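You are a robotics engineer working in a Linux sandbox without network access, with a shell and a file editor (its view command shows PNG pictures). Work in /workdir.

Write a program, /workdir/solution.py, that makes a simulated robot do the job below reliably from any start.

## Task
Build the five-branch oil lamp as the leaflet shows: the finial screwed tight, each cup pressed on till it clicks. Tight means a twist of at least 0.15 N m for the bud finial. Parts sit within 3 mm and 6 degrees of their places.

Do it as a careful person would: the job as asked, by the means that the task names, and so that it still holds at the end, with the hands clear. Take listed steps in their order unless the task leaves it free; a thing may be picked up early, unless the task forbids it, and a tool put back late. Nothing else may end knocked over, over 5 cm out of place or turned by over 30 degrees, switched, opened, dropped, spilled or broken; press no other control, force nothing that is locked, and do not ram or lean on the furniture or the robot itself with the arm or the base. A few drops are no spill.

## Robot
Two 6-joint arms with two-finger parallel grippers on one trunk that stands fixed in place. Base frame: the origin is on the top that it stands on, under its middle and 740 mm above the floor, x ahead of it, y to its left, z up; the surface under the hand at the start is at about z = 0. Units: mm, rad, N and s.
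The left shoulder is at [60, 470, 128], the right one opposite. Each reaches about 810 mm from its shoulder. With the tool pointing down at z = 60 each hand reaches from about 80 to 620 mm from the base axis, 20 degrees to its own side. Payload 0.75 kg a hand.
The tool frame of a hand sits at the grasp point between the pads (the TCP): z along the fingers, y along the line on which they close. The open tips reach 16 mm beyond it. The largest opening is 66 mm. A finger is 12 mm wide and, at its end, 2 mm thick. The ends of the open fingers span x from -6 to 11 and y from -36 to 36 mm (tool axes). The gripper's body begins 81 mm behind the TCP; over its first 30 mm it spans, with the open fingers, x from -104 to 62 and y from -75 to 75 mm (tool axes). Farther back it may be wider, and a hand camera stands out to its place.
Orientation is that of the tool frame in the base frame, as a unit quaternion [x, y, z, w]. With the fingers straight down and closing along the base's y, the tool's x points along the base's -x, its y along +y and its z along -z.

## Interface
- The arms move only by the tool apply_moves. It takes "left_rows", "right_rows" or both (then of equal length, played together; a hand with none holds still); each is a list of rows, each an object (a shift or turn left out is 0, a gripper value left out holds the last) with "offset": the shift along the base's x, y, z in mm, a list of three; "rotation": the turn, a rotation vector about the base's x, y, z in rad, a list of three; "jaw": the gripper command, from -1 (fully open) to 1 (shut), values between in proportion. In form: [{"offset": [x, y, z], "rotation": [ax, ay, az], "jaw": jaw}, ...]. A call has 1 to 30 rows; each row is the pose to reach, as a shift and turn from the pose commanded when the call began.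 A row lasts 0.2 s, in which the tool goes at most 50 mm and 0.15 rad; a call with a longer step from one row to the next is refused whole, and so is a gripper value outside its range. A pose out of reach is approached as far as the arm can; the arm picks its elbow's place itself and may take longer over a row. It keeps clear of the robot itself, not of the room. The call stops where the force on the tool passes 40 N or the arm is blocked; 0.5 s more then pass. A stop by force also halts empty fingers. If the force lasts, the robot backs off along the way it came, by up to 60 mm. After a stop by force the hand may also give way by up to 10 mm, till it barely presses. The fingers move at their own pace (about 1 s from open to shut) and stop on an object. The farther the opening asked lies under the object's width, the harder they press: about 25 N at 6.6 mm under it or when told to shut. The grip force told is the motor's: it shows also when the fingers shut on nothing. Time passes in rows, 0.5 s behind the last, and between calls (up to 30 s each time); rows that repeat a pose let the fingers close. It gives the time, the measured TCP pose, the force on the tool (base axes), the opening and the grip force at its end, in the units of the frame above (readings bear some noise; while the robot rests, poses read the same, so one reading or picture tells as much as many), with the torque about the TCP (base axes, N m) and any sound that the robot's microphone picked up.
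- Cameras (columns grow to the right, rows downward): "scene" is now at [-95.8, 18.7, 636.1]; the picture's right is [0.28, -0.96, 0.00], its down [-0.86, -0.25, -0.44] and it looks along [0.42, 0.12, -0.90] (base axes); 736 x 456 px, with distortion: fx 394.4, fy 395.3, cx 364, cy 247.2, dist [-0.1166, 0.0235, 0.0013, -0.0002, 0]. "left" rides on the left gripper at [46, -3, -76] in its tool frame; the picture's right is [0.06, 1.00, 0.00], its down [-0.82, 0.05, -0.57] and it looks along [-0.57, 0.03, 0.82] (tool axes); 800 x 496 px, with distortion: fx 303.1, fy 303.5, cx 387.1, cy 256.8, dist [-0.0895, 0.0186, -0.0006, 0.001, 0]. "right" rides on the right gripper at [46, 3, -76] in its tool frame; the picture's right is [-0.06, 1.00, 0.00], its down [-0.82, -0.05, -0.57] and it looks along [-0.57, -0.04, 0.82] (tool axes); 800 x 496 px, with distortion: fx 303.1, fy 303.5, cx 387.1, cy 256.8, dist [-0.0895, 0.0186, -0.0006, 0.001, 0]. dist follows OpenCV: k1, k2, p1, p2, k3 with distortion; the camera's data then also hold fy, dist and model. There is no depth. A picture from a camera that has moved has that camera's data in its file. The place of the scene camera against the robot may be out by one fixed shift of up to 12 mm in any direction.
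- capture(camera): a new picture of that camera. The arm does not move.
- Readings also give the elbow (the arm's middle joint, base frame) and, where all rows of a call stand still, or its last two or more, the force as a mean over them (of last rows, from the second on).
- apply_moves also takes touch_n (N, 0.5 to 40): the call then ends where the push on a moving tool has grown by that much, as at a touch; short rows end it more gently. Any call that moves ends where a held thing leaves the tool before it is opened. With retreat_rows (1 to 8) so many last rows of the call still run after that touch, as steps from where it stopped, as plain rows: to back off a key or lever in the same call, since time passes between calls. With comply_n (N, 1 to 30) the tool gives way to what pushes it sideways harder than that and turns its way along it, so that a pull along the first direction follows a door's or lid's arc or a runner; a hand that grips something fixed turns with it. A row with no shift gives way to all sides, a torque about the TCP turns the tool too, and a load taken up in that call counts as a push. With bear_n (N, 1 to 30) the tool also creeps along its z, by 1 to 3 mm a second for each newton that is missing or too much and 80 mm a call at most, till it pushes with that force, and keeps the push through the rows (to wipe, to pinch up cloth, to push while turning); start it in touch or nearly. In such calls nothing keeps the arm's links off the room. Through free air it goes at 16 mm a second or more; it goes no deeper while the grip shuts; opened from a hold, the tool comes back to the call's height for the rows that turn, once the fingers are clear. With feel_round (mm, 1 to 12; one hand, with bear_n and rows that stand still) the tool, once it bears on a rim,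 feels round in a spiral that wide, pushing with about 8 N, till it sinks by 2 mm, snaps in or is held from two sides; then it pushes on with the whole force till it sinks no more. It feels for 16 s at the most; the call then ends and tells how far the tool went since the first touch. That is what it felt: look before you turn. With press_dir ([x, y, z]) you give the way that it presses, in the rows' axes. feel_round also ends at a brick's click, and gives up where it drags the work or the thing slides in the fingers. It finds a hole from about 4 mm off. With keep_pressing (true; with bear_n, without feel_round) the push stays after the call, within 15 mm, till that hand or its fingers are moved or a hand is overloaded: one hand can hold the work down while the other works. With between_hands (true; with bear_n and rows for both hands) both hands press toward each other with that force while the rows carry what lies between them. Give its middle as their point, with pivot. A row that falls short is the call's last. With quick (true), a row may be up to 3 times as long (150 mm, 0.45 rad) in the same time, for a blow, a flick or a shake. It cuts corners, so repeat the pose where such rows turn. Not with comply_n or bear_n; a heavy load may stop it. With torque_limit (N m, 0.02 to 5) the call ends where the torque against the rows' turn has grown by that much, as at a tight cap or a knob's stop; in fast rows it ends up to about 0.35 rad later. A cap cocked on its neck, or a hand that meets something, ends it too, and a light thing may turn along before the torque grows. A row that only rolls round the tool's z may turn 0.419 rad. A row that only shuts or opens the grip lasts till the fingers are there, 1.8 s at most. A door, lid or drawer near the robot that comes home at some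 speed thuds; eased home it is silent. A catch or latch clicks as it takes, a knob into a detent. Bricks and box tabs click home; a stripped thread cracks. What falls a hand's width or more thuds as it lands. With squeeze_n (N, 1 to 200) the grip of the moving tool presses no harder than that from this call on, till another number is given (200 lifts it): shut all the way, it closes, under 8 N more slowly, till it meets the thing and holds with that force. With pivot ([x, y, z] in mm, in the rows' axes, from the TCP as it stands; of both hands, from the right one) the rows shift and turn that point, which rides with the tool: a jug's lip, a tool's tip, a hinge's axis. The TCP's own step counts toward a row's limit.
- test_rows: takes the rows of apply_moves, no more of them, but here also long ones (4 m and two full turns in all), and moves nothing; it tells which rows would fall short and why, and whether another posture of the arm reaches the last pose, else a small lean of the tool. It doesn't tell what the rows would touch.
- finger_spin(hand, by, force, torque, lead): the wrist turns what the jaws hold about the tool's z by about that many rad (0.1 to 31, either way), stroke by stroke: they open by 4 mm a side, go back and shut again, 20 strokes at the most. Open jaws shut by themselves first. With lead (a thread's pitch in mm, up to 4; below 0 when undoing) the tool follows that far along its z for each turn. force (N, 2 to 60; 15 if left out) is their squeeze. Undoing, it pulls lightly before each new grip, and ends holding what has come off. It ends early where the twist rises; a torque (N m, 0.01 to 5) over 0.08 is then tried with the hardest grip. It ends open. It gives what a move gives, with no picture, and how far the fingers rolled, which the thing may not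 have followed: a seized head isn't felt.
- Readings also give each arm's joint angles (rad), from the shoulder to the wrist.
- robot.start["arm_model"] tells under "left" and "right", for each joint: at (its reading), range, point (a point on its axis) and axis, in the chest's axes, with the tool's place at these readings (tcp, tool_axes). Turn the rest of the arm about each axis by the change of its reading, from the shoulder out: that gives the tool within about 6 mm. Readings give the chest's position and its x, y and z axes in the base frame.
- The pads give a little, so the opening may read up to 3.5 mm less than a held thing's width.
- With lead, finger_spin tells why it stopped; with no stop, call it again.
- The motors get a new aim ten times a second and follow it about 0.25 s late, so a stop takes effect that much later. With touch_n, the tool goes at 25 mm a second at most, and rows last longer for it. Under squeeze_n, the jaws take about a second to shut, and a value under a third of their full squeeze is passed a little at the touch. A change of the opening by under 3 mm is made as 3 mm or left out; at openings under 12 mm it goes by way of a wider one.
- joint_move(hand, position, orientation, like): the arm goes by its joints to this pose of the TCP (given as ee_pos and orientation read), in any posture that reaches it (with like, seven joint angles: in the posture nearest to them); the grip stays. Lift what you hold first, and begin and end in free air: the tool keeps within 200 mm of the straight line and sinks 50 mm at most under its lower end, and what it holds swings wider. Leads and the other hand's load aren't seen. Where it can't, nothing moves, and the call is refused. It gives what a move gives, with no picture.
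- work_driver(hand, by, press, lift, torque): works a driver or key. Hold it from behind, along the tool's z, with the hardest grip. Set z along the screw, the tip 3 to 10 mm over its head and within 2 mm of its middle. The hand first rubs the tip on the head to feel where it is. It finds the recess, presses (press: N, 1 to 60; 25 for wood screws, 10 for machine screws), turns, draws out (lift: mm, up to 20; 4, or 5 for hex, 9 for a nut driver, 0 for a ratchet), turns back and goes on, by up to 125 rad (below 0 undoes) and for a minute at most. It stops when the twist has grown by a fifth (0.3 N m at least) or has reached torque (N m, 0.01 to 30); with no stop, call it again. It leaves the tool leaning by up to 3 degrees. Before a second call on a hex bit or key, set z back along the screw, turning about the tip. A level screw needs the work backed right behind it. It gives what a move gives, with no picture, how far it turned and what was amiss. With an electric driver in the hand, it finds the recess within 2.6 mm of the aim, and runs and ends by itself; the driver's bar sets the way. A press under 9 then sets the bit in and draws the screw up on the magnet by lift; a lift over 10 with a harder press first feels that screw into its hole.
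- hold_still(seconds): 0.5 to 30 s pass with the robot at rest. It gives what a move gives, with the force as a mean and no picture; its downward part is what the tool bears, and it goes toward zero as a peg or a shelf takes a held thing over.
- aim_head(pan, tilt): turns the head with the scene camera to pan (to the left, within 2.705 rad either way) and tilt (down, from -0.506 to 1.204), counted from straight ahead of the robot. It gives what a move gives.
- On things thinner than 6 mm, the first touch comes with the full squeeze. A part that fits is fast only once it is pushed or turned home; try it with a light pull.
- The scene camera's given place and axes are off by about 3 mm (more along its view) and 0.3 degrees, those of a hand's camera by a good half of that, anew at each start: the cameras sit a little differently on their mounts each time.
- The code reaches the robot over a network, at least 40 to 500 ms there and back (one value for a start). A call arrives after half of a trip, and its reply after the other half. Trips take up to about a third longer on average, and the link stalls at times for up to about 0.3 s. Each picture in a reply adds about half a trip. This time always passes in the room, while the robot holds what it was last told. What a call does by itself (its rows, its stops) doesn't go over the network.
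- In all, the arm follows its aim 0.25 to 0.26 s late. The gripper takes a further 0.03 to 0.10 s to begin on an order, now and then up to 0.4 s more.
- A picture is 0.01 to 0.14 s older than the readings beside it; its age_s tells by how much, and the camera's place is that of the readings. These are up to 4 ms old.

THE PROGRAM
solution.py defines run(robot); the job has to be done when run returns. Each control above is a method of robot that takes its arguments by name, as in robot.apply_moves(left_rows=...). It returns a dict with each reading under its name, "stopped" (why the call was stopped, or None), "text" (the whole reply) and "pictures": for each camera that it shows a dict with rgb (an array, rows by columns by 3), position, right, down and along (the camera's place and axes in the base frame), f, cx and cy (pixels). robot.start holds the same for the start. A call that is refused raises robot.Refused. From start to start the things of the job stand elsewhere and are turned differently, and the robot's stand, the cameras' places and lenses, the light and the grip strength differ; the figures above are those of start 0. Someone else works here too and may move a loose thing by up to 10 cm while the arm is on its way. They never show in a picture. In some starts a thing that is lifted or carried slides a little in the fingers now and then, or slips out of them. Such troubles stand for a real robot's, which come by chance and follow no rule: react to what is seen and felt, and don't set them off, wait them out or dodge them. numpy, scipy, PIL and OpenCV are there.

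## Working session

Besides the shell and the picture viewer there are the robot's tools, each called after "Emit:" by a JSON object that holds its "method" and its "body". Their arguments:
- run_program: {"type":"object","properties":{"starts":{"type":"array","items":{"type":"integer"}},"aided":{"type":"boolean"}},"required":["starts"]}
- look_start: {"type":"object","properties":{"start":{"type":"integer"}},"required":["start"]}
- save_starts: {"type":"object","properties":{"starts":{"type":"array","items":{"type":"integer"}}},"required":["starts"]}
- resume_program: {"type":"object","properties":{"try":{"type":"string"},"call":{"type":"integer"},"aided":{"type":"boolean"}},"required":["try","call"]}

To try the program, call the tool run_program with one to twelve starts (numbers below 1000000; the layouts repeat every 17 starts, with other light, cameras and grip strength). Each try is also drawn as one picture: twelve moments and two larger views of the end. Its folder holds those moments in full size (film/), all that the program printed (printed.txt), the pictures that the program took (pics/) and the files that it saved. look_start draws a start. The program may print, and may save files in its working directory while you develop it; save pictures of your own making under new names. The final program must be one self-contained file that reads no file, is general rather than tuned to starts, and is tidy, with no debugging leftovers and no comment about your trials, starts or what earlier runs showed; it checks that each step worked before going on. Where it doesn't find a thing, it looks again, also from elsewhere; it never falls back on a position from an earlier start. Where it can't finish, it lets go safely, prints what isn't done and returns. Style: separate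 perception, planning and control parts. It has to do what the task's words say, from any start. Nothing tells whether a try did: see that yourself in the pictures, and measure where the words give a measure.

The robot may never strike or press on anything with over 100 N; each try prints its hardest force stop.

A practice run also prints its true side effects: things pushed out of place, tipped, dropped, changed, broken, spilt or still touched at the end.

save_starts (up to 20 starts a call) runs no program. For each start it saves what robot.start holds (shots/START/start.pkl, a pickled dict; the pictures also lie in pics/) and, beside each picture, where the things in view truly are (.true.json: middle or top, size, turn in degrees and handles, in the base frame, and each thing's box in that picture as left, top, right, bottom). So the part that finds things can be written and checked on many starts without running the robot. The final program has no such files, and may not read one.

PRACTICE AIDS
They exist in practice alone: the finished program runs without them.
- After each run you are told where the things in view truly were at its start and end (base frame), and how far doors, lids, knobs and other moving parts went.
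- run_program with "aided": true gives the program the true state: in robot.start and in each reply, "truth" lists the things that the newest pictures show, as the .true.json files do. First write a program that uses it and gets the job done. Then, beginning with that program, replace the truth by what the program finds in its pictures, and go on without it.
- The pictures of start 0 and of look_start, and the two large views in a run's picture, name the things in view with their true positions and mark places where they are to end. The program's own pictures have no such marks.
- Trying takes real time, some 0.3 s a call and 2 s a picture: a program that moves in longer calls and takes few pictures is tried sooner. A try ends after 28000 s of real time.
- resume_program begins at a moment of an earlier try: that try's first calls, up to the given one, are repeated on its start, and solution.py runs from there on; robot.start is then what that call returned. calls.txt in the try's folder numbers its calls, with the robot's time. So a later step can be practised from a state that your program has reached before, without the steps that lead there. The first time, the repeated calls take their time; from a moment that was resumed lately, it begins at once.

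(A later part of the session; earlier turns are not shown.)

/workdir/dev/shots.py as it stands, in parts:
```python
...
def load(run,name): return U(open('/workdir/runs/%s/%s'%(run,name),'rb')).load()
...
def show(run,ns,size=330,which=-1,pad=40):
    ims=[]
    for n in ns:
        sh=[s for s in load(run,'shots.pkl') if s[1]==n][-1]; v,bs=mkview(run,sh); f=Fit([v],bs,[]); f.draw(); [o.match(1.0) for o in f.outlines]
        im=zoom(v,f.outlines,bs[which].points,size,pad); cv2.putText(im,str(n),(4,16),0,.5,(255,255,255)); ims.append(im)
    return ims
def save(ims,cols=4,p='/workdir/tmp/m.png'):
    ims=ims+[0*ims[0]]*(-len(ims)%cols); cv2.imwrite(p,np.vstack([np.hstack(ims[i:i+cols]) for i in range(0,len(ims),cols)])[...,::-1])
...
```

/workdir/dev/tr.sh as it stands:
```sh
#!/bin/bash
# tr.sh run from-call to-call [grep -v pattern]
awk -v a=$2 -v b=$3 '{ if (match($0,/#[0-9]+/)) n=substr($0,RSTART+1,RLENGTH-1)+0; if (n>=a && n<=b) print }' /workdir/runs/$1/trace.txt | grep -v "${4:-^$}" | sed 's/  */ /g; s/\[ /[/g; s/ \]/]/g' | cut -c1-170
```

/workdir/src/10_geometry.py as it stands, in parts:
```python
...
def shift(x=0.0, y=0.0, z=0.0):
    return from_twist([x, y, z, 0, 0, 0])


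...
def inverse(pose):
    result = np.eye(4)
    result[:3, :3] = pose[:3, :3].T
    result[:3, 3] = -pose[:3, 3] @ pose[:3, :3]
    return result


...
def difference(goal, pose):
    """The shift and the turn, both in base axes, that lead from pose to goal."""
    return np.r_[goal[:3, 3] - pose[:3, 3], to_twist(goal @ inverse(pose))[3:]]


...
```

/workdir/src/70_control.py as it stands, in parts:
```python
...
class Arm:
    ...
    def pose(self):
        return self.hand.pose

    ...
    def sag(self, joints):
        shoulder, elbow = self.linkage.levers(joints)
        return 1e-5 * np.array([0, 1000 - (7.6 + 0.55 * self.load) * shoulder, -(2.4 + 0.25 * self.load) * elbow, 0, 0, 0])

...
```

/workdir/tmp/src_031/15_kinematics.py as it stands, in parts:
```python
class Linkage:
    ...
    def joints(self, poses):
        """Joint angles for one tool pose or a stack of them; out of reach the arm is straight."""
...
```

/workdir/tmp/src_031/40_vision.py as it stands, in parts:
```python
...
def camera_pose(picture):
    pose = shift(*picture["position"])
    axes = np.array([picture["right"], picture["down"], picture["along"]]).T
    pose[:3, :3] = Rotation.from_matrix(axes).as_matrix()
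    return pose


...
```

```bash
cd /workdir; dev/tr.sh 038_start6 0 999 | awk '/track/{printf "%s |", $0; next}{print}' | sed 's/ at \[[^]]*\]//; s/sup [0-9.]* [0-9.]*//; s/track //; s/.nudge #[0-9]*//'
```

```text
.glide #454 miss [-0.37 -2.87 -0.13 -0.48 -0.56 0.05] F [-1.1 10. -1.8] p-2.9 ex [-0.4 -2.9 -0.1]
locate_held v455 True [0.85] 0.85 [0.22 0.01 0.16 0.07 0.43 -0.08]
OFFSET (-0.6, -0.7)
v456 tip [2.18 -0.67 6.42 0.38 -1.43 -0.09]  sw 0.3 | [0.85 -1.43 -2.] F [1.3 -1.6 3.1] p2.0 ex [0.1 -1.5 -0.7]
v458 tip [-2.94 0.97 8.5 0.66 0.06 0.07]  sw -0.2 | [0.16 1.72 -2.] F [-0.7 -2.3 2.7] p1.6 ex [0.5 -1.1 -0.4]
v460 tip [-1.75 0.63 6.51 0.6 -0.26 0.09]  sw 0.1 | [0.34 1. -2.] F [1. -4.3 3.3] p2.2 ex [1.3 -1.2 -0.6]
v462 tip [0.41 0.06 3.02 0.45 -0.61 0.03]  sw -0.0 | [0.7 -0.29 -1.51] F [-0.5 -0.9 1.9] p0.8 ex [1.5 -2.4 -0.4]
v464 tip [0.12 0.15 2.79 0.46 -0.47 0.01]  sw -0.1 | [0.66 -0.12 -1.4] F [-0.8 -2.1 2.6] p1.5 ex [1.2 -2.3 -0.3]
v466 tip [-0.01 -0.69 1.27 0.51 -0.55 -0.]  sw 0.2 | [0.18 -0.3 -0.8] F [-0.5 -4.3 3.4] p2.3 ex [1.1 -1.8 0.6]
v468 tip [-1.13 -0.34 -0.5 0.74 -0.11 0.01]  sw -0.0 | [0.03 0.39 -0.] F [0.3 -3. 4.] p2.9 ex [1.3 -0.8 0.1]
v470 tip [-1.29 -0.36 -0.47 0.75 0. 0.01]  sw -0.1 | [-0.03 0.46 -0.] F [-0.1 -0.7 2.] p0.9 ex [0.3 -0.4 -0.3]
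v472 tip [-1.38 -1.23 -0.47 0.57 0.02 -0.08]  sw 0.0 | [-0.51 0.25 -0.] F [0.7 0.4 -0.4] p-1.5 ex [0.2 0. -0.5]
v474 tip [-1.32 -1.22 -0.43 0.61 0.03 -0.07]  sw -0.0 | [-0.49 0.22 -0.] F [-0.8 -0.5 -0.7] p-1.8 ex [-0.3 0.1 -0.7]
v476 tip [-1.32 -1.25 -0.43 0.67 0.06 -0.02]  sw -0.1 | [-0.5 0.21 -0.] F [1.3 1.6 1.] p-0.1 ex [-0.8 0.5 -0.9]
v478 tip [-1.24 -1.24 -0.43 0.64 0.03 -0.05]  sw 0.0 | [-0.47 0.17 -0.] F [1.1 1.7 1.2] p0.1 ex [-1.2 0.8 -1.1]
v480 tip [-1.24 -1.21 -0.34 0.6 0.09 -0.04]  sw -0.1 | [-0.46 0.18 -0.] F [-0.4 6.1 -0.2] p-1.3 ex [-0.7 -1.8 0.2]
v482 tip [0.72 -1.79 -0.28 0.39 -0.47 0.02]  sw -0.1 | [-0.17 -1.01 -0.] F [0.2 4.2 1.2] p0.1 ex [-0.7 -3.2 0.8]
 [0. 0. 3.] F [-1.7 7.9 -4.4] p-5.5 ex [-0.9 -1. 0.4]
 [0. 0. 3.] F [-1.5 8.7 -4.] p-5.1 ex [-0.4 -1.2 1.]
 [0. 0. 3.] F [-2.3 8.4 -4.3] p-5.4 ex [0. -1. 1.1]
OFFSET (-0.6, -1.5)
v487 tip [2.03 -0.15 4.49 0.39 -1.27 0.01]  sw 0.0 | [1.49 -0.96 -0.] F [-1.9 9.2 -4.2] p-5.3 ex [1.2 -1.3 0.8]
v489 tip [1.15 -0.09 5.38 0.39 -1.26 -0.03]  sw 0.1 | [1.26 -0.48 -2.] F [-0.5 -3.3 3.7] p2.6 ex [1.3 -1.7 0.4]
v491 tip [-1.52 -0.29 6.35 0.46 -0.62 -0.05]  sw -0.0 | [0.35 0.84 -2.] F [-0.7 -2.2 3.8] p2.7 ex [1. -1.2 0.2]
v493 tip [-1.71 -0.59 4.71 0.52 -0.64 -0.05]  sw 0.2 | [0.14 0.85 -2.] F [0.5 -3.5 2.5] p1.4 ex [1. -1.6 0.8]
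v495 tip [-0.48 -1.81 1.76 0.47 -0.86 -0.01]  sw 0.1 | [-0.13 -0.16 -0.88] F [0.4 -3. 3.2] p2.1 ex [1. -2. 0.]
v497 tip [-0.29 -2.05 1.28 0.41 -0.84 -0.02]  sw -0.1 | [-0.19 -0.33 -0.8] F [-0.3 -4. 3.5] p2.4 ex [0.7 -1.3 0.4]
v499 tip [-1.2 -1.77 0.03 0.68 -0.53 0.08]  sw 0.0 | [-0.32 0.23 -0.] F [0.3 -3.3 2.3] p1.2 ex [0.1 -1.2 0.6]
v501 tip [-0.92 -1.94 -0.52 0.64 -0.58 0.09]  sw -0.0 | [-0.33 0.04 -0.8] F [1.1 -3. 5.] p3.9 ex [-0.1 -1.2 -0.]
v503 tip [-1.33 -1.76 -0.57 0.77 -0.37 0.04]  sw -0.1 | [-0.35 0.3 -0.] F [0.8 -3.2 4.3] p3.2 ex [-0.5 -0.6 0.3]
v505 tip [-1.38 -1.76 -0.58 0.76 -0.34 0.01]  sw 0.0 | [-0.37 0.33 -0.] F [0.3 0. 0.8] p-0.3 ex [-0.7 -0.9 0.4]
v507 tip [-0.96 -1.88 -0.58 0.73 -0.43 0.04]  sw -0.0 | [-0.31 0.07 -0.8] F [0. 1.2 0.6] p-0.5 ex [-0.9 -1. -0.1]
v509 tip [-0.81 -1.84 -0.59 0.7 -0.49 0.04]  sw -0.0 | [-0.24 0.01 -0.8] F [1.7 -1.1 3.6] p2.5 ex [-1. -1. -0.8]
v511 tip [-0.78 -1.8 -0.58 0.7 -0.47 0.04]  sw -0.0 | [-0.21 0. -0.8] F [1.7 -2. 4.7] p3.6 ex [-1.1 -0.9 -2.]
v513 tip [-0.74 -1.75 -0.57 0.66 -0.43 0.11]  sw -0.0 | [-0.17 0. -0.8] F [1.3 -6.2 9.4] p8.3 ex [-1.3 -0.7 -2.]
 [0. 0. 3.] F [-1.3 2.2 0.] p-1.1 ex [-1.4 -0.4 0.1]
 [0. 0. 3.] F [-1.6 7.6 -2.3] p-3.4 ex [-1.2 -1.4 0.5]
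 [0. 0. 3.] F [-1.4 7.1 -4.3] p-5.4 ex [-0.1 -1. 0.5]
 [0. 0. 3.] F [-0.7 8.3 -4.4] p-5.5 ex [0.2 -0.8 1.]
OFFSET (-0.6, 1.2)
v519 tip [2.48 -1.27 4.63 0.26 -1.46 0.09]  sw -0.3 | [-0.35 -2.34 -0.] F [-0.6 8.3 -2.8] p-3.9 ex [0.2 -2.9 1.2]
v521 tip [1.94 -0.91 5.42 0.22 -1.19 0.16]  sw -0.1 | [-0.33 -1.95 -0.] F [0.9 -2.7 2.4] p1.3 ex [0.2 -2.6 1.2]
v523 tip [-0.97 1.24 6.72 0.65 -0.59 0.12]  sw 0.1 | [-0.09 0.2 -2.] F [0.3 -2.2 2.7] p1.6 ex [0.2 -1.7 -0.7]
v525 tip [-2.42 1.69 6.95 0.79 -0.21 0.1]  sw 0.0 | [-0.29 1.09 -2.] F [1.3 -2.8 2.7] p1.6 ex [0.1 -1.3 -0.7]
v527 tip [-1.62 1.73 5.25 0.75 -0.24 0.2]  sw -0.0 | [-0.03 0.69 -2.] F [0.3 -5.1 2.8] p1.7 ex [1.3 -1.8 0.9]
v529 tip [-0.7 2.41 2.74 0.65 0.41 -0.2]  sw -0.8 | [0.6 0.41 -1.37] F [-0.2 -4. 2.8] p1.7 ex [1.6 -1.8 0.5]
v531 tip [-0.6 2.08 2.05 0.41 0.56 -0.37]  sw -0.1 | [0.46 0.26 -1.02] F [-0.5 -4.8 3.3] p2.2 ex [1.6 -1.8 0.5]
v533 tip [0.13 1.85 0.98 0.11 0.39 -0.61]  sw 0.2 | [0.56 -0.18 -0.8] F [-1.4 -1.7 2.9] p1.8 ex [1.9 -1.4 -0.3]
v535 tip [-0.79 2.25 1.92 0.28 1.23 -0.76]  sw -0.6 | [0.49 0.42 -0.96] F [-0.1 -5.4 7.2] p6.1 ex [1.7 -0.3 -1.]
v537 tip [-1.25 2.16 2.21 0.49 1.73 -0.81]  sw -0.2 | [0.3 0.63 -1.11] F [-1.2 -7.1 7.9] p6.8 ex [1.8 0.4 -1.9]
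locate_held v539 True [0.56] 0.56 [0.01 -0.02 0.01 0.09 0.04 -0.02]
v539 tip [-1.3 2.23 2.11 0.65 1.71 -0.89]  sw 0.1 | [0.32 0.67 -1.05] F [-0.5 -5.2 8.2] p7.1 ex [2. 1.1 -2.7]
locate_held v541 True [0.56] 0.56 [0. -0. -0.02 0.16 0.02 -0.11]
v541 tip [-1.35 2.28 1.91 1.01 1.65 -0.82]  sw 0.2 | [0.33 0.71 -0.96] F [0.5 -8.2 8.] p6.9 ex [2.2 1.5 -3.1]
v543 tip [-1.65 2.06 1.44 0.91 1.91 -0.88]  sw -0.3 | [0.13 0.8 -0.] F [-0.6 -8.3 8.7] p7.6 ex [2.5 1.4 -1.3]
v545 tip [-2.56 1.54 0.77 0.89 4.01 -0.75]  sw -2.1 | [-0.42 1.12 -0.] F [-1.2 -3.4 3.1] p2.0 ex [1.7 1.5 -0.4]
 [0. 0. 3.] F [-0.7 3.1 -1.2] p-2.3 ex [1.1 0. -0.]
 [0. 0. 3.] F [-0.8 8.4 -4.5] p-5.6 ex [0.3 -1.4 1.1]
 [0. 0. 3.] F [-2.2 8.4 -4.9] p-6.0 ex [0.7 -1.8 2.]
OFFSET (0.6, -0.5)
v550 tip [3.52 -3.61 2.55 0.33 2.3 0.01]  sw -0.5 | [-0.73 -2.45 -0.] F [0.5 2.2 -0.6] p-1.7 ex [-0.2 -2.3 1.]
v552 tip [1.75 -3.02 3.54 0.43 2.66 0.13]  sw 0.1 | [-0.96 -1.36 -0.] F [0. 4.7 -0.8] p-1.9 ex [-0. -3.2 1.3]
v554 tip [1.67 -1.66 3.8 0.42 2.71 -0.06]  sw 0.1 | [-0.28 -0.9 -1.9] F [0.9 -2.8 3.6] p2.5 ex [-0.3 -2.4 1.]
v556 tip [-2.22 -0.07 5.22 0.82 3.7 -0.23]  sw 0.0 | [-0.63 1.59 -0.] F [-0.5 4.2 -1.8] p-2.9 ex [-0.7 -0.8 0.3]
v558 tip [-1.08 -0.31 4.44 0.7 3.42 -0.18]  sw -0.0 | [-0.41 0.93 -2.] F [0.5 -1. 2.6] p1.5 ex [-0.6 -1.2 -0.1]
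v560 tip [-0.93 -0.23 4.18 0.7 3.44 -0.16]  sw -0.1 | [-0.32 0.88 -2.] F [1.8 -3.7 2.5] p1.4 ex [-0.5 -2. 0.8]
v562 tip [1.05 -0.6 0.6 0.59 3.08 -0.2]  sw 0.1 | [0.09 -0.26 -0.8] F [0.8 -1.5 1.9] p0.8 ex [-0.3 -2.5 0.7]
v564 tip [1.21 -0.56 0.2 0.56 3.12 -0.23]  sw -0.1 | [0.15 -0.34 -0.8] F [0. -1.9 2.8] p1.7 ex [0.3 -1.6 -1.]
v566 tip [0.64 0.93 0.14 0.82 3.32 -0.56]  sw -0.1 | [0.75 0.41 -0.] F [-0.5 -4. 5.] p3.9 ex [0.6 -1.2 0.2]
v568 tip [0.26 0.41 -0.2 0.88 3.35 -0.59]  sw 0.1 | [0.37 0.45 -0.] F [0.2 -5. 5.4] p4.3 ex [0.8 -0.8 0.1]
v570 tip [0.21 0.34 -0.18 0.88 3.4 -0.58]  sw -0.0 | [0.32 0.46 -0.] F [-0.4 -1.1 0.3] p-0.8 ex [1. -0.5 0.3]
v572 tip [0.58 -0.27 -0.27 0.62 3.35 -0.26]  sw 0.1 | [0.11 0.08 -0.8] F [-0.6 -3.4 5.6] p4.5 ex [0.9 -0.8 -0.2]
v574 tip [0.29 -0.39 -0.26 0.72 3.45 -0.17]  sw -0.0 | [-0.04 0.2 -0.8] F [0.6 -3.7 5.6] p4.5 ex [0.8 -0.3 -0.7]
v576 tip [-0. -0.28 -0.29 0.71 3.56 -0.2]  sw 0.0 | [-0.07 0.38 -0.] F [0.3 -6.3 6.3] p5.2 ex [0.6 0.1 -0.7]
 [0. 0. 3.] F [-0.7 1.2 -1.3] p-2.4 ex [0.2 1.8 -0.6]
 [0. 0. 3.] F [-2.1 9. -4.1] p-5.2 ex [0.3 -0.7 0.7]
 [0. 0. 3.] F [-1.5 7.9 -4.5] p-5.6 ex [-0. -1.4 2.3]
OFFSET (-1.6, -0.5)
v581 tip [3.39 -2.41 2.33 0.3 2.33 -0.02]  sw -0.2 | [0.52 -3.16 -0.] F [-1.6 9.6 -1.7] p-2.8 ex [0.2 -2.8 1.2]
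v583 tip [0.87 -1.82 4.55 0.45 2.72 -0.05]  sw 0.1 | [0.06 -1.68 -0.] F [0.6 0.8 1.3] p0.2 ex [-0.3 -2.4 0.8]
v585 tip [-2.69 -1.03 6.51 0.58 3.76 0.06]  sw -0.2 | [-0.6 0.4 -2.] F [0.6 -2.8 3.8] p2.7 ex [-0.2 -1.3 -1.]
v587 tip [-2.88 0.37 6.38 0.83 3.85 -0.24]  sw 0.0 | [0.07 0.93 -2.] F [0.1 -2.6 2.7] p1.6 ex [0.1 -0.7 -1.4]
v589 tip [-2.47 0.45 4.89 0.92 3.71 -0.22]  sw 0.1 | [0.23 0.74 -2.] F [0.2 -4.2 3.3] p2.2 ex [0.9 -1.4 -0.6]
v591 tip [-0.85 0.04 1.81 0.83 3.41 -0.3]  sw 0.1 | [0.51 -0.23 -0.9] F [0. -3. 2.9] p1.8 ex [1.3 -1.1 -1.1]
v593 tip [-1.24 0.26 1.41 0.87 3.64 -0.33]  sw -0.1 | [0.5 0.04 -0.8] F [0.4 -2.4 3.3] p2.2 ex [1.6 -1.4 -1.5]
v595 tip [-0.82 0.05 0.27 0.82 3.6 -0.37]  sw -0.0 | [0.52 -0.24 -0.] F [-0.4 -1.7 4.1] p3.0 ex [1.7 -1.8 -0.9]
v597 tip [-0.61 -0.09 -0.22 0.79 3.54 -0.35]  sw 0.0 | [0.51 -0.39 -0.] F [0.7 -4. 3.] p1.9 ex [1.1 -1.1 -0.4]
v599 tip [-2.7 -1.11 -0.26 1.02 4.05 -0.2]  sw 0.0 | [-0.65 0.38 -0.] F [1. -7.3 5.8] p4.7 ex [0.2 -0.8 -0.2]
v601 tip [-2.87 -1.12 -0.32 0.96 4.14 -0.28]  sw 0.0 | [-0.7 0.47 -0.] F [0.3 -0.4 1.2] p0.1 ex [-0.4 -0.4 0.2]
v603 tip [-2.8 -1.16 -0.31 0.89 4.21 -0.17]  sw 0.0 | [-0.7 0.42 -0.] F [2.1 -0.4 0.2] p-0.9 ex [-1. -0.3 0.1]
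v605 tip [-2.56 -1.12 -0.42 0.9 4.1 -0.16]  sw 0.1 | [-0.61 0.31 -0.] F [1. -1. 1.5] p0.4 ex [-1.5 0. -0.1]
v607 tip [-2.46 -1.03 -0.33 0.91 4.16 -0.16]  sw -0.1 | [-0.53 0.28 -0.] F [1.7 -5.9 4.6] p3.5 ex [-1.9 0.6 -0.4]
 [0. 0. 3.] F [-0.2 4.1 -2.] p-3.1 ex [-1.1 -0.3 0.6]
 [0. 0. 3.] F [-1.4 8.9 -4.3] p-5.4 ex [-0.2 -1.4 0.6]
```

```bash
cd /workdir/dev; python - <<'E'
from shots import *
ims=show('038_start6',[511,527,539,597],size=600,pad=90); save(ims,2)
E
./tr.sh 038_start6 525 546 | grep nudge
```

```text
.nudge #526 [-0.29 1.09 -2.] at [175.82 26.03 143.61] F [1.3 -2.8 2.7] p1.6 ex [0.1 -1.3 -0.7]
.nudge #528 [-0.03 0.69 -2.] at [174.61 27.22 140.41] F [0.3 -5.1 2.8] p1.7 ex [1.3 -1.8 0.9]
.nudge #530 [0.6 0.41 -1.37] at [174.64 27.54 139.51] F [-0.2 -4. 2.8] p1.7 ex [1.6 -1.8 0.5]
.nudge #532 [0.46 0.26 -1.02] at [174.59 27.77 138.01] F [-0.5 -4.8 3.3] p2.2 ex [1.6 -1.8 0.5]
.nudge #534 [0.56 -0.18 -0.8] at [174.76 27.28 137.93] F [-1.4 -1.7 2.9] p1.8 ex [1.9 -1.4 -0.3]
.nudge #536 [0.49 0.42 -0.96] at [175.48 26.62 137.65] F [-0.1 -5.4 7.2] p6.1 ex [1.7 -0.3 -1.]
.nudge #538 [0.3 0.63 -1.11] at [175.62 26.5 137.68] F [-1.2 -7.1 7.9] p6.8 ex [1.8 0.4 -1.9]
.nudge #540 [0.32 0.67 -1.05] at [175.75 26.44 137.56] F [-0.5 -5.2 8.2] p7.1 ex [2. 1.1 -2.7]
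.nudge #542 [0.33 0.71 -0.96] at [175.85 26.74 137.16] F [0.5 -8.2 8.] p6.9 ex [2.2 1.5 -3.1]
.nudge #544 [0.13 0.8 -0.] at [175.7 27.42 136.12] F [-0.6 -8.3 8.7] p7.6 ex [2.5 1.4 -1.3]
.nudge #546 [-0.42 1.12 -0.] at [176.09 27.93 135.92] F [-1.2 -3.4 3.1] p2.0 ex [1.7 1.5 -0.4]
```

View /workdir/tmp/m.png

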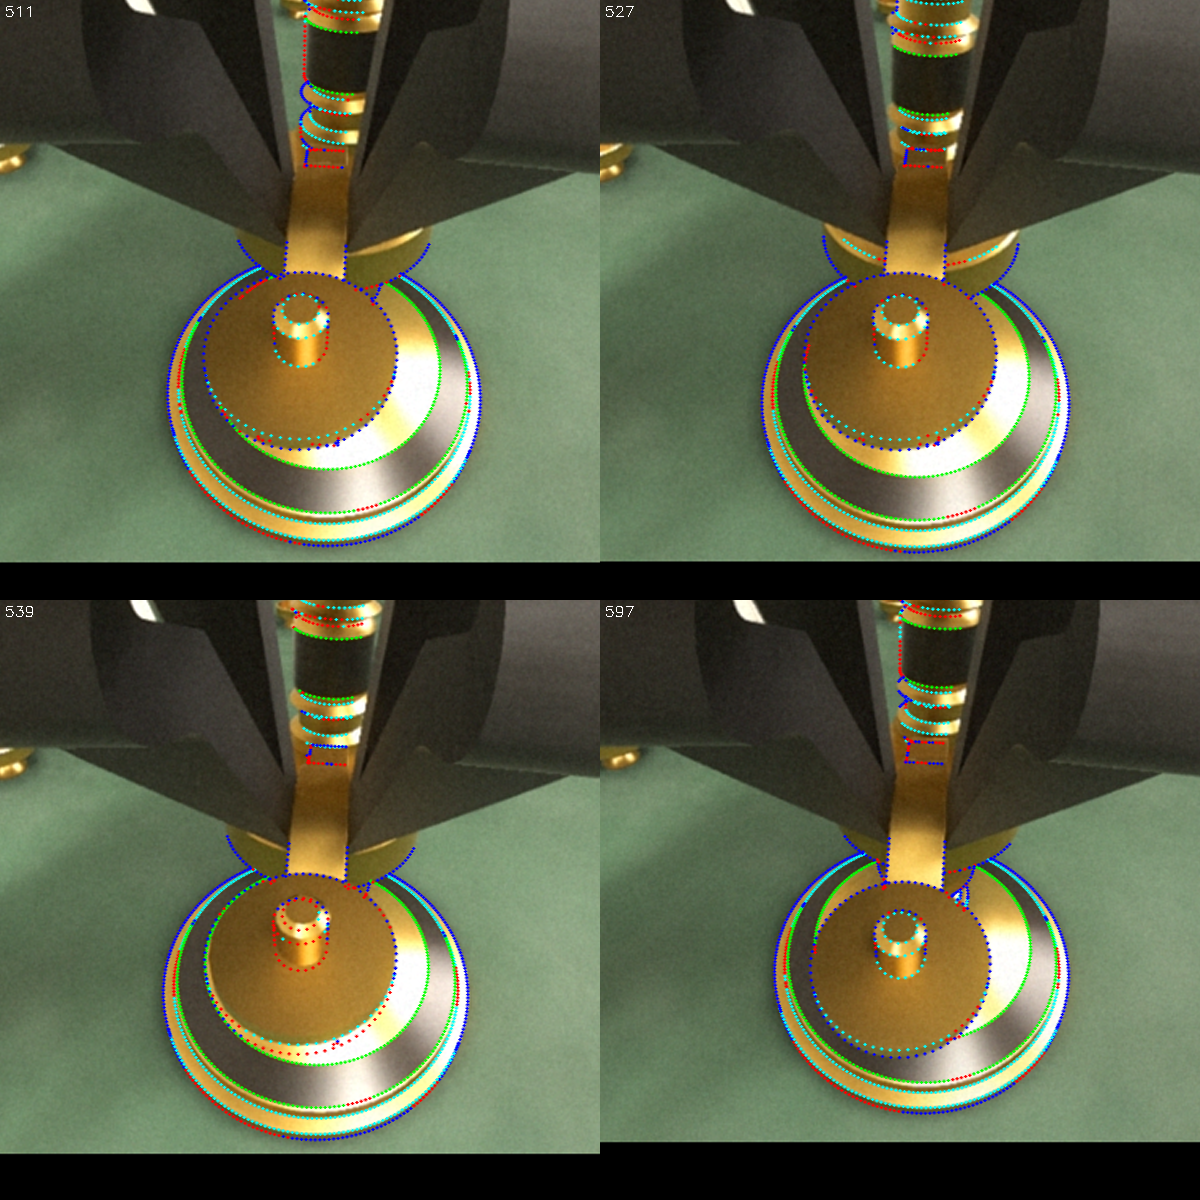

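```bash
cd /workdir/dev; cat > elbow.py <<'E'
from shots import *
np.set_printoptions(precision=1,suppress=True,linewidth=200)
run,st=sys.argv[1:3]; a,b=map(int,sys.argv[3:5])
job,obj,name,A=load(*st.split('/')); arm=A[0].arm
R={x['n']:x for x in load(run,'rec.pkl')}; S={s[1]:s for s in load(run,'shots.pkl')}
q0=None
for n in sorted(R):
    if not a<=n<=b: continue
    x=R[n]; q=x['q']; tag=' '
    if n+1 in S: q=arm.nominal.joints(camera_pose(S[n+1][2])@inverse(arm.linkage.mount)); tag='*'
    if q0 is None: q0=q; a0=x['aim']
    print(n,tag,'daim',1e3*(x['aim']-a0)[[0,2,4]],'dq',1e3*(q-q0),'lag',1e3*(x['aim']-arm.sag(q)-q),'F',x['F'],'T',10*x['T']); q0=q; a0=x['aim']
E
python elbow.py 038_start6 036_start6/state_453_plug.pkl 454 526 | sed 's/  */ /g; s/\[ /[/g; s/ \]/]/g'
```

```text
454 * daim [0. 0. 0.] dq [0. 0. 0. 0. 0. 0.] lag [-6. 15.7 -0.9 15.7 -14.7 -15.6] F [-1.1 10. -1.8] T [3.2 1. 0.6]
457 * daim [2. 10.6 -21.9] dq [-2.2 0.8 -0.3 7.8 -23.9 -10.9] lag [-1.7 15. 10.1 7.9 -12.7 -4.7] F [1.3 -1.6 3.1] T [3.1 1.2 0.6]
459 * daim [1. 5.1 0.2] dq [-0.2 -0.3 5.9 -0.1 -2.2 -0.3] lag [-0.5 15.2 9.2 8.1 -10.3 -4.4] F [-0.7 -2.3 2.7] T [2.3 -0.7 0.3]
461 * daim [1.3 6.5 -5.1] dq [0.1 1.7 8.4 0.4 -3.3 -0.5] lag [0.7 13.5 7.3 7.7 -12.1 -3.9] F [1. -4.3 3.3] T [3.5 0. 0.3]
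463 * daim [1.8 6.9 -11.9] dq [0. 0.2 1.5 0. -3.1 -0.1] lag [2.5 13.2 12.7 7.6 -20.8 -3.8] F [-0.5 -0.9 1.9] T [3.2 0.3 1.]
465 * daim [1.7 6.2 -10.] dq [2.8 -0.6 5.1 -0.9 -7. 1.5] lag [1.5 13.8 13.8 8.6 -23.8 -5.3] F [-0.8 -2.1 2.6] T [3.6 0.2 0.6]
467 * daim [0.6 3.9 -7.] dq [0.6 0.5 8.5 -0.5 -17.5 -1.5] lag [1.4 13.2 9.1 9. -13.3 -3.9] F [-0.5 -4.3 3.4] T [3.2 -0.2 0.7]
469 * daim [0.1 -0.7 2.6] dq [0.3 -0.3 0.7 -0.2 -1.6 0.1] lag [1.2 13.5 7.7 9.2 -9.2 -4.] F [0.3 -3. 4.] T [2.6 -0.1 0.5]
471 * daim [-0. -0.9 3.3] dq [-0.3 -0.1 -0.1 4.7 1. 0.8] lag [1.4 13.6 7. 4.5 -6.9 -4.8] F [-0.1 -0.7 2.] T [-2.1 0.2 -0.5]
473 * daim [-1. -0.7 2.7] dq [-0.1 -0.1 0.2 0.3 0.3 0.1] lag [0.4 13.7 6.1 4.2 -4.6 -4.9] F [0.7 0.4 -0.4] T [-3.8 -1.4 -0.5]
475 * daim [-1. -0.6 2.5] dq [0.1 0.2 -0.2 -0.4 0.4 0.1] lag [-0.7 13.6 5.7 4.6 -2.6 -5.] F [-0.8 -0.5 -0.7] T [-3.8 -1. -1.1]
477 * daim [-1. -0.6 2.4] dq [0. 0. -0.4 -0.2 0.6 0.2] lag [-1.8 13.6 5.4 4.9 -0.8 -5.2] F [1.3 1.6 1.] T [-2.5 -0.5 0.]
479 * daim [-1. -0.6 2.1] dq [-0. 0.1 -0.1 0.1 0.2 0.] lag [-2.7 13.5 5. 4.8 1.1 -5.3] F [1.1 1.7 1.2] T [-2.5 -0.2 -0.5]
481 * daim [-1. -0.6 2.1] dq [-0.1 0.2 -4.2 -0.5 15.8 0.9] lag [-3.5 13.4 8.6 5.3 -12.6 -6.1] F [-0.4 6.1 -0.2] T [-4.2 -1.3 -0.8]
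483 daim [-0.5 1.7 -6.5] dq [0.7 -2.6 4.5 -0.7 -1.7 0.2] lag [-4.7 15.9 5.7 6. -17.4 -6.3] F [0.2 4.2 1.2] T [0.5 -0.6 -0.4]
484 daim [-0.8 -12.2 17.5] dq [-0.9 0.8 -1.8 0.2 4.4 -3.3] lag [-4.6 15.1 -4.7 5.8 -4.3 -3.1] F [-1.7 7.9 -4.4] T [-2.9 -0.9 -0.8]
485 daim [-0.8 -12.2 17.4] dq [-1.9 -0.3 -9.2 0.9 15.5 2.1] lag [-3.6 15.5 -7.7 4.8 -2.4 -5.2] F [-1.5 8.7 -4.] T [-2.9 0.1 -0.8]
486 * daim [-0.8 -12.1 17.] dq [-1. 3.2 -16.6 -7.5 16.9 4.9] lag [-3.4 12.4 -3.1 12.3 -2.3 -10.1] F [-2.3 8.4 -4.3] T [-2.8 -1.3 -0.7]
488 * daim [3. 2.3 -9.] dq [0.4 1.1 -4. -0.5 0.7 1.3] lag [-0.8 11.3 3.2 12.8 -12. -11.4] F [-1.9 9.2 -4.2] T [-1.9 -1. -0.5]
490 * daim [3. 9.3 -16.5] dq [1.5 -0.7 0.8 3.2 -10.9 0.6] lag [0.8 12. 11.7 9.6 -17.6 -12.1] F [-0.5 -3.3 3.7] T [3.4 1.1 0.6]
492 * daim [1.3 6.7 -6.1] dq [0.4 1.3 5.3 1.1 -9.3 -0.6] lag [1.7 10.7 13.1 8.5 -14.5 -11.5] F [-0.7 -2.2 3.8] T [3.2 0.9 0.6]
494 * daim [0.9 6.6 -5.8] dq [1.6 -0.1 8.8 1. -5.9 -1.1] lag [1. 10.7 10.9 7.6 -14.4 -10.4] F [0.5 -3.5 2.5] T [3.1 1. 0.6]
496 * daim [-0.1 3.8 -5.8] dq [0.3 0.3 1. 0.1 -0.3 0.1] lag [0.7 10.5 13.6 7.5 -19.9 -10.4] F [0.4 -3. 3.2] T [3.3 0.9 1.]
498 * daim [-0.2 3.7 -6.4] dq [2.2 0.4 7.5 -2.1 -15. -1.8] lag [-1.8 10. 9.7 9.6 -11.2 -8.6] F [-0.3 -4. 3.5] T [3.1 -0.2 0.5]
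500 * daim [-0.6 -0.6 2.2] dq [0.2 0.2 1.1 -0.2 -0.3 -0.] lag [-2.6 9.8 8. 9.7 -8.7 -8.6] F [0.3 -3.3 2.3] T [2.2 -0.1 0.4]
502 * daim [-0.5 3. -3.8] dq [-0. -0.9 2.2 -0.5 -4.2 0.5] lag [-3. 10.6 8.8 10.2 -8.3 -9.1] F [1.1 -3. 5.] T [2.7 -0.1 0.7]
504 * daim [-0.7 -0.7 2.8] dq [0. -0.3 0.5 -0. -1. 0.] lag [-3.8 11. 7.6 10.3 -4.5 -9.1] F [0.8 -3.2 4.3] T [2. 0.7 0.9]
506 * daim [-0.7 -0.8 3.] dq [0.1 0. -0.8 -0.4 2.8 0.3] lag [-4.6 11. 7.6 10.6 -4.3 -9.4] F [0.3 0. 0.8] T [-4.4 -1.3 -0.9]
508 * daim [-0.4 3. -3.6] dq [-0.5 -0.5 -0.1 0.3 1.8 -0.3] lag [-4.5 11.4 10.7 10.3 -9.7 -9.2] F [0. 1.2 0.6] T [-2.9 -0.9 -0.8]
510 * daim [-0.3 3.1 -4.1] dq [-0.3 0. -0. 0.1 0.2 -0.2] lag [-4.5 11.4 13.8 10.2 -14. -9.] F [1.7 -1.1 3.6] T [-0.7 -0.1 0.2]
512 * daim [-0.2 3.1 -4.2] dq [-0.7 0.1 0.2 1.5 -0.4 -2.5] lag [-4. 11.3 16.8 8.7 -17.8 -6.4] F [1.7 -2. 4.7] T [1.7 0.1 0.9]
514 daim [-0.1 3.2 -4.3] dq [1.3 -3.4 5.9 1.1 -6.2 -1.7] lag [-5.4 14.6 14. 7.6 -15.9 -4.8] F [1.3 -6.2 9.4] T [1.5 0.4 0.6]
515 daim [-0.8 -12.3 17.6] dq [-0. 0.2 -0.6 -0.1 0.4 0.1] lag [-6.2 14.4 2.3 7.7 1.2 -4.8] F [-1.3 2.2 0.] T [-4.2 -1.7 -0.6]
516 daim [-0.8 -12.3 17.6] dq [-1.4 0.4 -6. 1.5 25. -0.9] lag [-5.6 14.1 -4. 6.2 -6.2 -3.9] F [-1.6 7.6 -2.3] T [-3.2 -1. -0.6]
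517 daim [-0.8 -12.2 17.3] dq [-1.3 0.7 -11.2 -5.9 16. 3.3] lag [-5.1 13.5 -4.9 12.2 -4.9 -7.3] F [-1.4 7.1 -4.3] T [-3.2 -1. -0.6]
518 * daim [-0.8 -12.1 16.9] dq [-2.4 2.6 -15.2 0.1 16.9 4.1] lag [-3.5 11. -1.7 12. -4.9 -11.4] F [-0.7 8.3 -4.4] T [-3.1 0.2 -0.3]
520 * daim [-1.1 3.6 -14.5] dq [-2.1 0.4 -2.2 4.6 -0.2 -4.] lag [-2.5 10.6 4. 7.4 -19.2 -7.4] F [-0.6 8.3 -2.8] T [0.9 0.9 -0.2]
522 * daim [-1. 3. -12.] dq [-1.7 0. -0.7 -0.7 -13.5 -1.7] lag [-1.7 10.6 7.7 8.1 -17.6 -5.6] F [0.9 -2.7 2.4] T [3.2 1. 1.2]
524 * daim [0.3 7.5 -9.5] dq [0.1 0.3 1.5 0.9 -8.6 -0.7] lag [-1.5 10.3 13.7 7.2 -18.5 -5.] F [0.3 -2.2 2.7] T [3.1 0.9 0.4]
526 * daim [0. 6. -3.2] dq [-1.7 0.1 6.1 2.8 -4.8 -5.1] lag [0.2 10.2 13.5 4.5 -16.9 0.1] F [1.3 -2.8 2.7] T [3.4 1.1 0.6]
```

```bash
cd /workdir/dev; cat > elbow2.py <<'E'
from shots import *
np.set_printoptions(precision=1,suppress=True,linewidth=200)
run,st=sys.argv[1:3]; a,b=map(int,sys.argv[3:5])
job,obj,name,A=load(*st.split('/')); arm=A[0].arm; L=arm.nominal
R={x['n']:x for x in load(run,'rec.pkl')}; S={s[1]:s for s in load(run,'shots.pkl')}
def jac(q,back): return np.array([difference(L.pose(q+1e-5*e)@shift(z=-back),L.pose(q)@shift(z=-back)) for e in np.eye(6)])/1e-5
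q0=None
for n in sorted(R):
    if not a<=n<=b: continue
    x=R[n]; q=x['q']; tag=' '; j=np.array(x['j'])
    if n+1 in S: q=arm.nominal.joints(camera_pose(S[n+1][2])@inverse(arm.linkage.mount)); tag='*'
    if q0 is None: q0=q; a0=x['aim']; j0=j
    print(n,tag,'aim',1e3*(x['aim']-a0)[[0,1,2,4]],'q',1e3*(q-q0)[[0,1,2,4]],'j',(1e3*(j-j0)).round().astype(int)[[0,1,3,5]],'tauW',jac(q,200)[:3,:3]@x['F']/1e3,'tauT',jac(q,0)[:3,:3]@x['F']/1e3,'w',10*jac(q,0)[3:,3:]@x['T'])
E
python elbow2.py 038_start6 036_start6/state_453_plug.pkl 454 550 | sed 's/  */ /g; s/\[ /[/g; s/ \]/]/g'
```

```text
454 * aim [0. 0. 0. 0.] q [0. 0. 0. 0.] j [0 0 0 0] tauW [0.3 -1.3 1.4] tauT [0.7 0.6 3.4] w [-0.6 3.3 -0.1]
457 * aim [2. 0. 10.6 -21.9] q [-2.2 0.8 -0.3 -23.9] j [2 2 0 -25] tauW [0.4 -0.8 -1.] tauT [0.4 -1.4 -1.6] w [-0.8 3.3 -0.2]
459 * aim [3.1 0. 15.7 -21.7] q [-2.4 0.4 5.6 -26.1] j [2 2 4 -27] tauW [-0.4 -0.6 -1.] tauT [-0.6 -1.2 -1.6] w [1. 2.2 0.5]
461 * aim [4.4 0. 22.2 -26.8] q [-2.3 2.2 14. -29.4] j [2 2 14 -30] tauW [0.1 -0.4 -1.3] tauT [-0.1 -1.4 -2.4] w [0.5 3.5 0.6]
463 * aim [6.2 0. 29.1 -38.7] q [-2.2 2.4 15.5 -32.6] j [2 2 16 -32] tauW [-0.3 -0.6 -0.6] tauT [-0.3 -0.9 -0.9] w [-0.1 3.4 -0.2]
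465 * aim [8. 0. 35.3 -48.7] q [0.6 1.8 20.6 -39.5] j [0 3 20 -41] tauW [-0.4 -0.6 -0.9] tauT [-0.6 -1.2 -1.5] w [0.2 3.6 0.3]
467 * aim [8.5 0. 39.1 -55.7] q [1.2 2.3 29.1 -57.] j [-1 3 28 -58] tauW [-0.5 -0.5 -1.4] tauT [-0.7 -1.5 -2.4] w [0.5 3.2 0.2]
469 * aim [8.6 0. 38.4 -53.] q [1.5 2. 29.8 -58.6] j [-1 3 30 -60] tauW [-0.1 -1. -1.4] tauT [-0.2 -1.8 -2.3] w [0.4 2.6 0.2]
471 * aim [8.6 0. 37.6 -49.8] q [1.3 2. 29.7 -57.6] j [-1 3 30 -58] tauW [-0.1 -0.6 -0.6] tauT [-0.1 -0.9 -0.9] w [-0.4 -2.1 -0.1]
473 * aim [7.6 0. 36.9 -47.1] q [1.2 1.8 29.9 -57.2] j [-1 3 30 -58] tauW [0.3 0.1 0.1] tauT [0.4 0.2 0.2] w [0.8 -3.9 -0.]
475 * aim [6.6 0. 36.2 -44.6] q [1.3 2. 29.6 -56.8] j [-1 3 30 -58] tauW [-0.3 0.3 0.2] tauT [-0.4 0.3 0.2] w [0.6 -4. 0.4]
477 * aim [5.5 0. 35.6 -42.2] q [1.4 2. 29.3 -56.2] j [-1 3 30 -58] tauW [0.6 -0.6 -0.2] tauT [0.8 -0.5 0.] w [0. -2.5 -0.4]
479 * aim [4.5 0. 35. -40.1] q [1.3 2.1 29.2 -55.9] j [-1 3 30 -56] tauW [0.5 -0.7 -0.2] tauT [0.7 -0.6 -0.] w [-0.1 -2.6 -0.1]
481 * aim [3.6 0. 34.5 -38.] q [1.2 2.2 24.9 -40.1] j [0 3 25 -42] tauW [0.3 -1.1 0.6] tauT [0.5 0. 1.8] w [0.7 -4.4 0.1]
483 aim [3.1 0. 36.1 -44.5] q [1.9 -0.4 29.5 -41.8] j [0 3 25 -39] tauW [0.4 -1.3 0.1] tauT [0.6 -0.6 0.7] w [0.8 0.3 0.7]
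484 aim [2.3 0. 23.9 -27.] q [1. 0.4 27.6 -37.4] j [0 3 23 -37] tauW [-0.1 0.1 2.] tauT [0.2 1.9 3.8] w [0.6 -3.1 0.3]
485 aim [1.5 0. 11.7 -9.6] q [-0.9 0.1 18.4 -21.9] j [2 3 13 -20] tauW [0. -0.2 2.] tauT [0.4 1.7 3.9] w [-0.3 -3. -0.]
486 * aim [0.6 0. -0.4 7.4] q [-1.9 3.4 1.8 -5.] j [2 3 2 -6] tauW [-0.3 -0.1 2.] tauT [-0. 1.8 3.9] w [1. -3. 0.4]
488 * aim [3.7 0. 1.9 -1.7] q [-1.5 4.5 -2.2 -4.4] j [2 5 -1 -6] tauW [-0.1 -0.3 2.] tauT [0.2 1.8 4.1] w [0.8 -2.1 0.3]
490 * aim [6.7 0. 11.2 -18.2] q [-0. 3.8 -1.3 -15.3] j [0 5 -1 -16] tauW [-0.4 -0.8 -1.3] tauT [-0.6 -1.6 -2.2] w [-0.6 3.5 -0.1]
492 * aim [8. 0. 17.9 -24.3] q [0.4 5.1 3.9 -24.5] j [0 5 4 -25] tauW [-0.4 -1.1 -1.3] tauT [-0.6 -1.7 -1.9] w [-0.5 3.3 -0.1]
494 * aim [8.9 0. 24.5 -30.1] q [2. 5. 12.8 -30.5] j [-3 5 13 -30] tauW [-0.1 -0.3 -1.] tauT [-0.2 -1.1 -1.9] w [-0.6 3.2 -0.1]
496 * aim [8.9 0. 28.3 -35.9] q [2.3 5.2 13.8 -30.8] j [-3 5 14 -32] tauW [-0.1 -0.6 -1.2] tauT [-0.2 -1.4 -2.] w [-0.6 3.5 -0.4]
498 * aim [8.7 0. 32. -42.3] q [4.5 5.6 21.3 -45.8] j [-5 5 21 -46] tauW [-0.4 -0.6 -1.4] tauT [-0.6 -1.6 -2.3] w [0.6 3.1 0.4]
500 * aim [8. 0. 31.4 -40.1] q [4.7 5.8 22.4 -46.1] j [-5 7 21 -46] tauW [-0.1 -0.2 -1.] tauT [-0.3 -1. -1.7] w [0.3 2.2 0.2]
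502 * aim [7.6 0. 34.4 -43.9] q [4.6 5. 24.7 -50.3] j [-5 7 23 -49] tauW [0.2 -1.3 -1.7] tauT [0.1 -2.3 -2.7] w [0.3 2.8 0.1]
504 * aim [6.8 0. 33.7 -41.1] q [4.7 4.6 25.2 -51.3] j [-5 5 25 -51] tauW [0.1 -1. -1.5] tauT [-0. -1.9 -2.5] w [-0.6 2.2 -0.6]
506 * aim [6.1 0. 33. -38.2] q [4.7 4.6 24.4 -48.5] j [-5 5 25 -49] tauW [0.1 -0.3 -0.2] tauT [0.1 -0.4 -0.3] w [0.7 -4.6 0.2]
508 * aim [5.7 0. 35.9 -41.7] q [4.2 4.2 24.3 -46.7] j [-5 5 23 -48] tauW [0.1 -0.5 -0.1] tauT [0.1 -0.3 0.1] w [0.6 -3.1 0.3]
510 * aim [5.4 0. 39.1 -45.9] q [3.9 4.2 24.3 -46.5] j [-5 5 23 -48] tauW [0.6 -1.1 -1.2] tauT [0.6 -1.6 -1.7] w [-0.1 -0.6 -0.3]
512 * aim [5.2 0. 42.2 -50.1] q [3.2 4.3 24.5 -46.9] j [-3 5 23 -48] tauW [0.5 -1.4 -1.6] tauT [0.5 -2.1 -2.3] w [-0.1 1.9 -0.4]
514 aim [5. 0. 45.4 -54.4] q [4.5 0.9 30.4 -53.1] j [-3 5 25 -49] tauW [0.1 -2.4 -3.3] tauT [-0.2 -4.2 -5.1] w [-0.3 1.6 -0.3]
515 aim [4.2 0. 33.1 -36.8] q [4.4 1.1 29.8 -52.7] j [-3 5 25 -49] tauW [-0.3 -0.5 0.2] tauT [-0.3 -0. 0.7] w [1. -4.4 0.1]
516 aim [3.4 0. 20.8 -19.2] q [3. 1.5 23.8 -27.7] j [-3 5 20 -25] tauW [-0.1 -0.6 1.4] tauT [0.2 1. 3.] w [0.6 -3.3 0.1]
517 aim [2.5 0. 8.6 -1.9] q [1.7 2.2 12.6 -11.7] j [-1 5 9 -11] tauW [-0. 0.2 1.9] tauT [0.2 1.9 3.5] w [0.6 -3.3 0.1]
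518 * aim [1.8 0. -3.5 14.9] q [-0.7 4.8 -2.6 5.1] j [0 5 -1 5] tauW [0.3 0. 2.] tauT [0.7 1.9 3.8] w [-0.6 -3. -0.5]
520 * aim [0.7 0. 0.1 0.5] q [-2.8 5.2 -4.8 4.9] j [4 5 -3 5] tauW [0.3 -0.6 1.5] tauT [0.7 1.1 3.2] w [-0.6 0.9 0.1]
522 * aim [-0.3 0. 3. -11.6] q [-4.5 5.2 -5.5 -8.6] j [4 5 -5 -9] tauW [0.2 -0.4 -0.9] tauT [0.1 -1.1 -1.6] w [-0.8 3.5 -0.6]
524 * aim [0.1 0. 10.6 -21.] q [-4.3 5.5 -4. -17.2] j [4 7 -5 -18] tauW [-0. -0.6 -1.] tauT [-0.1 -1.2 -1.6] w [-0.4 3.2 0.1]
526 * aim [0.1 0. 16.6 -24.3] q [-6.1 5.6 2.1 -22.] j [6 7 2 -21] tauW [0.3 -0.5 -1.] tauT [0.3 -1.2 -1.8] w [-0.7 3.5 -0.1]
528 * aim [0.6 0. 23.4 -30.8] q [-6.3 6.1 12.6 -31.3] j [6 7 13 -32] tauW [-0.2 -0.1 -1.3] tauT [-0.5 -1.2 -2.4] w [0.8 3.4 0.4]
530 * aim [2.3 0. 28.5 -36.9] q [-5.5 6. 15.2 -34.2] j [6 7 16 -35] tauW [-0.3 -0.3 -1.2] tauT [-0.6 -1.2 -2.1] w [0.6 3.1 0.4]
532 * aim [3.5 0. 32.4 -41.9] q [-5.4 5.7 20.2 -38.9] j [6 7 20 -41] tauW [-0.5 -0.4 -1.4] tauT [-0.8 -1.5 -2.5] w [0.2 3. -0.2]
534 * aim [4.9 0. 36.3 -48.8] q [-4.7 6.4 21. -44.2] j [6 7 21 -44] tauW [-0.6 -0.8 -1.] tauT [-0.8 -1.3 -1.4] w [0.1 3.3 0.1]
536 * aim [6.2 0. 39.7 -52.5] q [-3.7 5.6 23.1 -50.6] j [4 7 23 -51] tauW [-0.4 -1.7 -2.6] tauT [-0.7 -3.3 -4.1] w [-0.2 2.2 -0.5]
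538 * aim [7.2 0. 43.3 -55.2] q [-3.2 5.4 24.2 -53.1] j [4 7 25 -55] tauW [-0.9 -1.7 -2.9] tauT [-1.4 -3.6 -4.7] w [0.3 2.2 -0.3]
540 * aim [8.2 0. 46.5 -57.4] q [-2.4 5.8 25. -56.3] j [2 7 27 -56] tauW [-0.5 -2.2 -2.8] tauT [-0.8 -3.7 -4.3] w [-0.1 1.8 -0.5]
542 * aim [9.3 0. 49.3 -58.7] q [-2.3 5.1 27.4 -58.3] j [2 5 28 -60] tauW [-0.4 -1.5 -3.1] tauT [-0.7 -3.6 -5.1] w [-0.5 1.5 -0.4]
544 * aim [9.6 0. 47.9 -53.3] q [-2.3 3.3 33.3 -62.2] j [2 3 34 -63] tauW [-0.8 -1.8 -3.3] tauT [-1.2 -3.9 -5.4] w [0.8 1.4 0.4]
546 aim [8.8 0. 45.6 -44.5] q [1. 0.2 39.1 -65.6] j [0 3 35 -62] tauW [-0.7 -0.6 -1.2] tauT [-0.9 -1.4 -2.] w [0.4 -5.1 -0.1]
547 aim [8. 0. 33.1 -26.4] q [2.3 -0.3 33.9 -39.3] j [-1 3 28 -37] tauW [-0. -0.2 0.6] tauT [0.1 0.5 1.3] w [0.7 -5.4 0.]
548 aim [7.1 0. 20.6 -8.5] q [4.3 -1.1 29.4 -22.2] j [-3 3 23 -20] tauW [0.3 0.1 2.1] tauT [0.7 2. 3.9] w [-0.5 -3. -0.3]
549 * aim [6.2 0. 8.3 9.1] q [3.8 3.4 12.5 -0.5] j [-3 3 13 0] tauW [-0.2 0.2 2.2] tauT [0. 2.1 4.1] w [0.8 -2.7 0.2]
```

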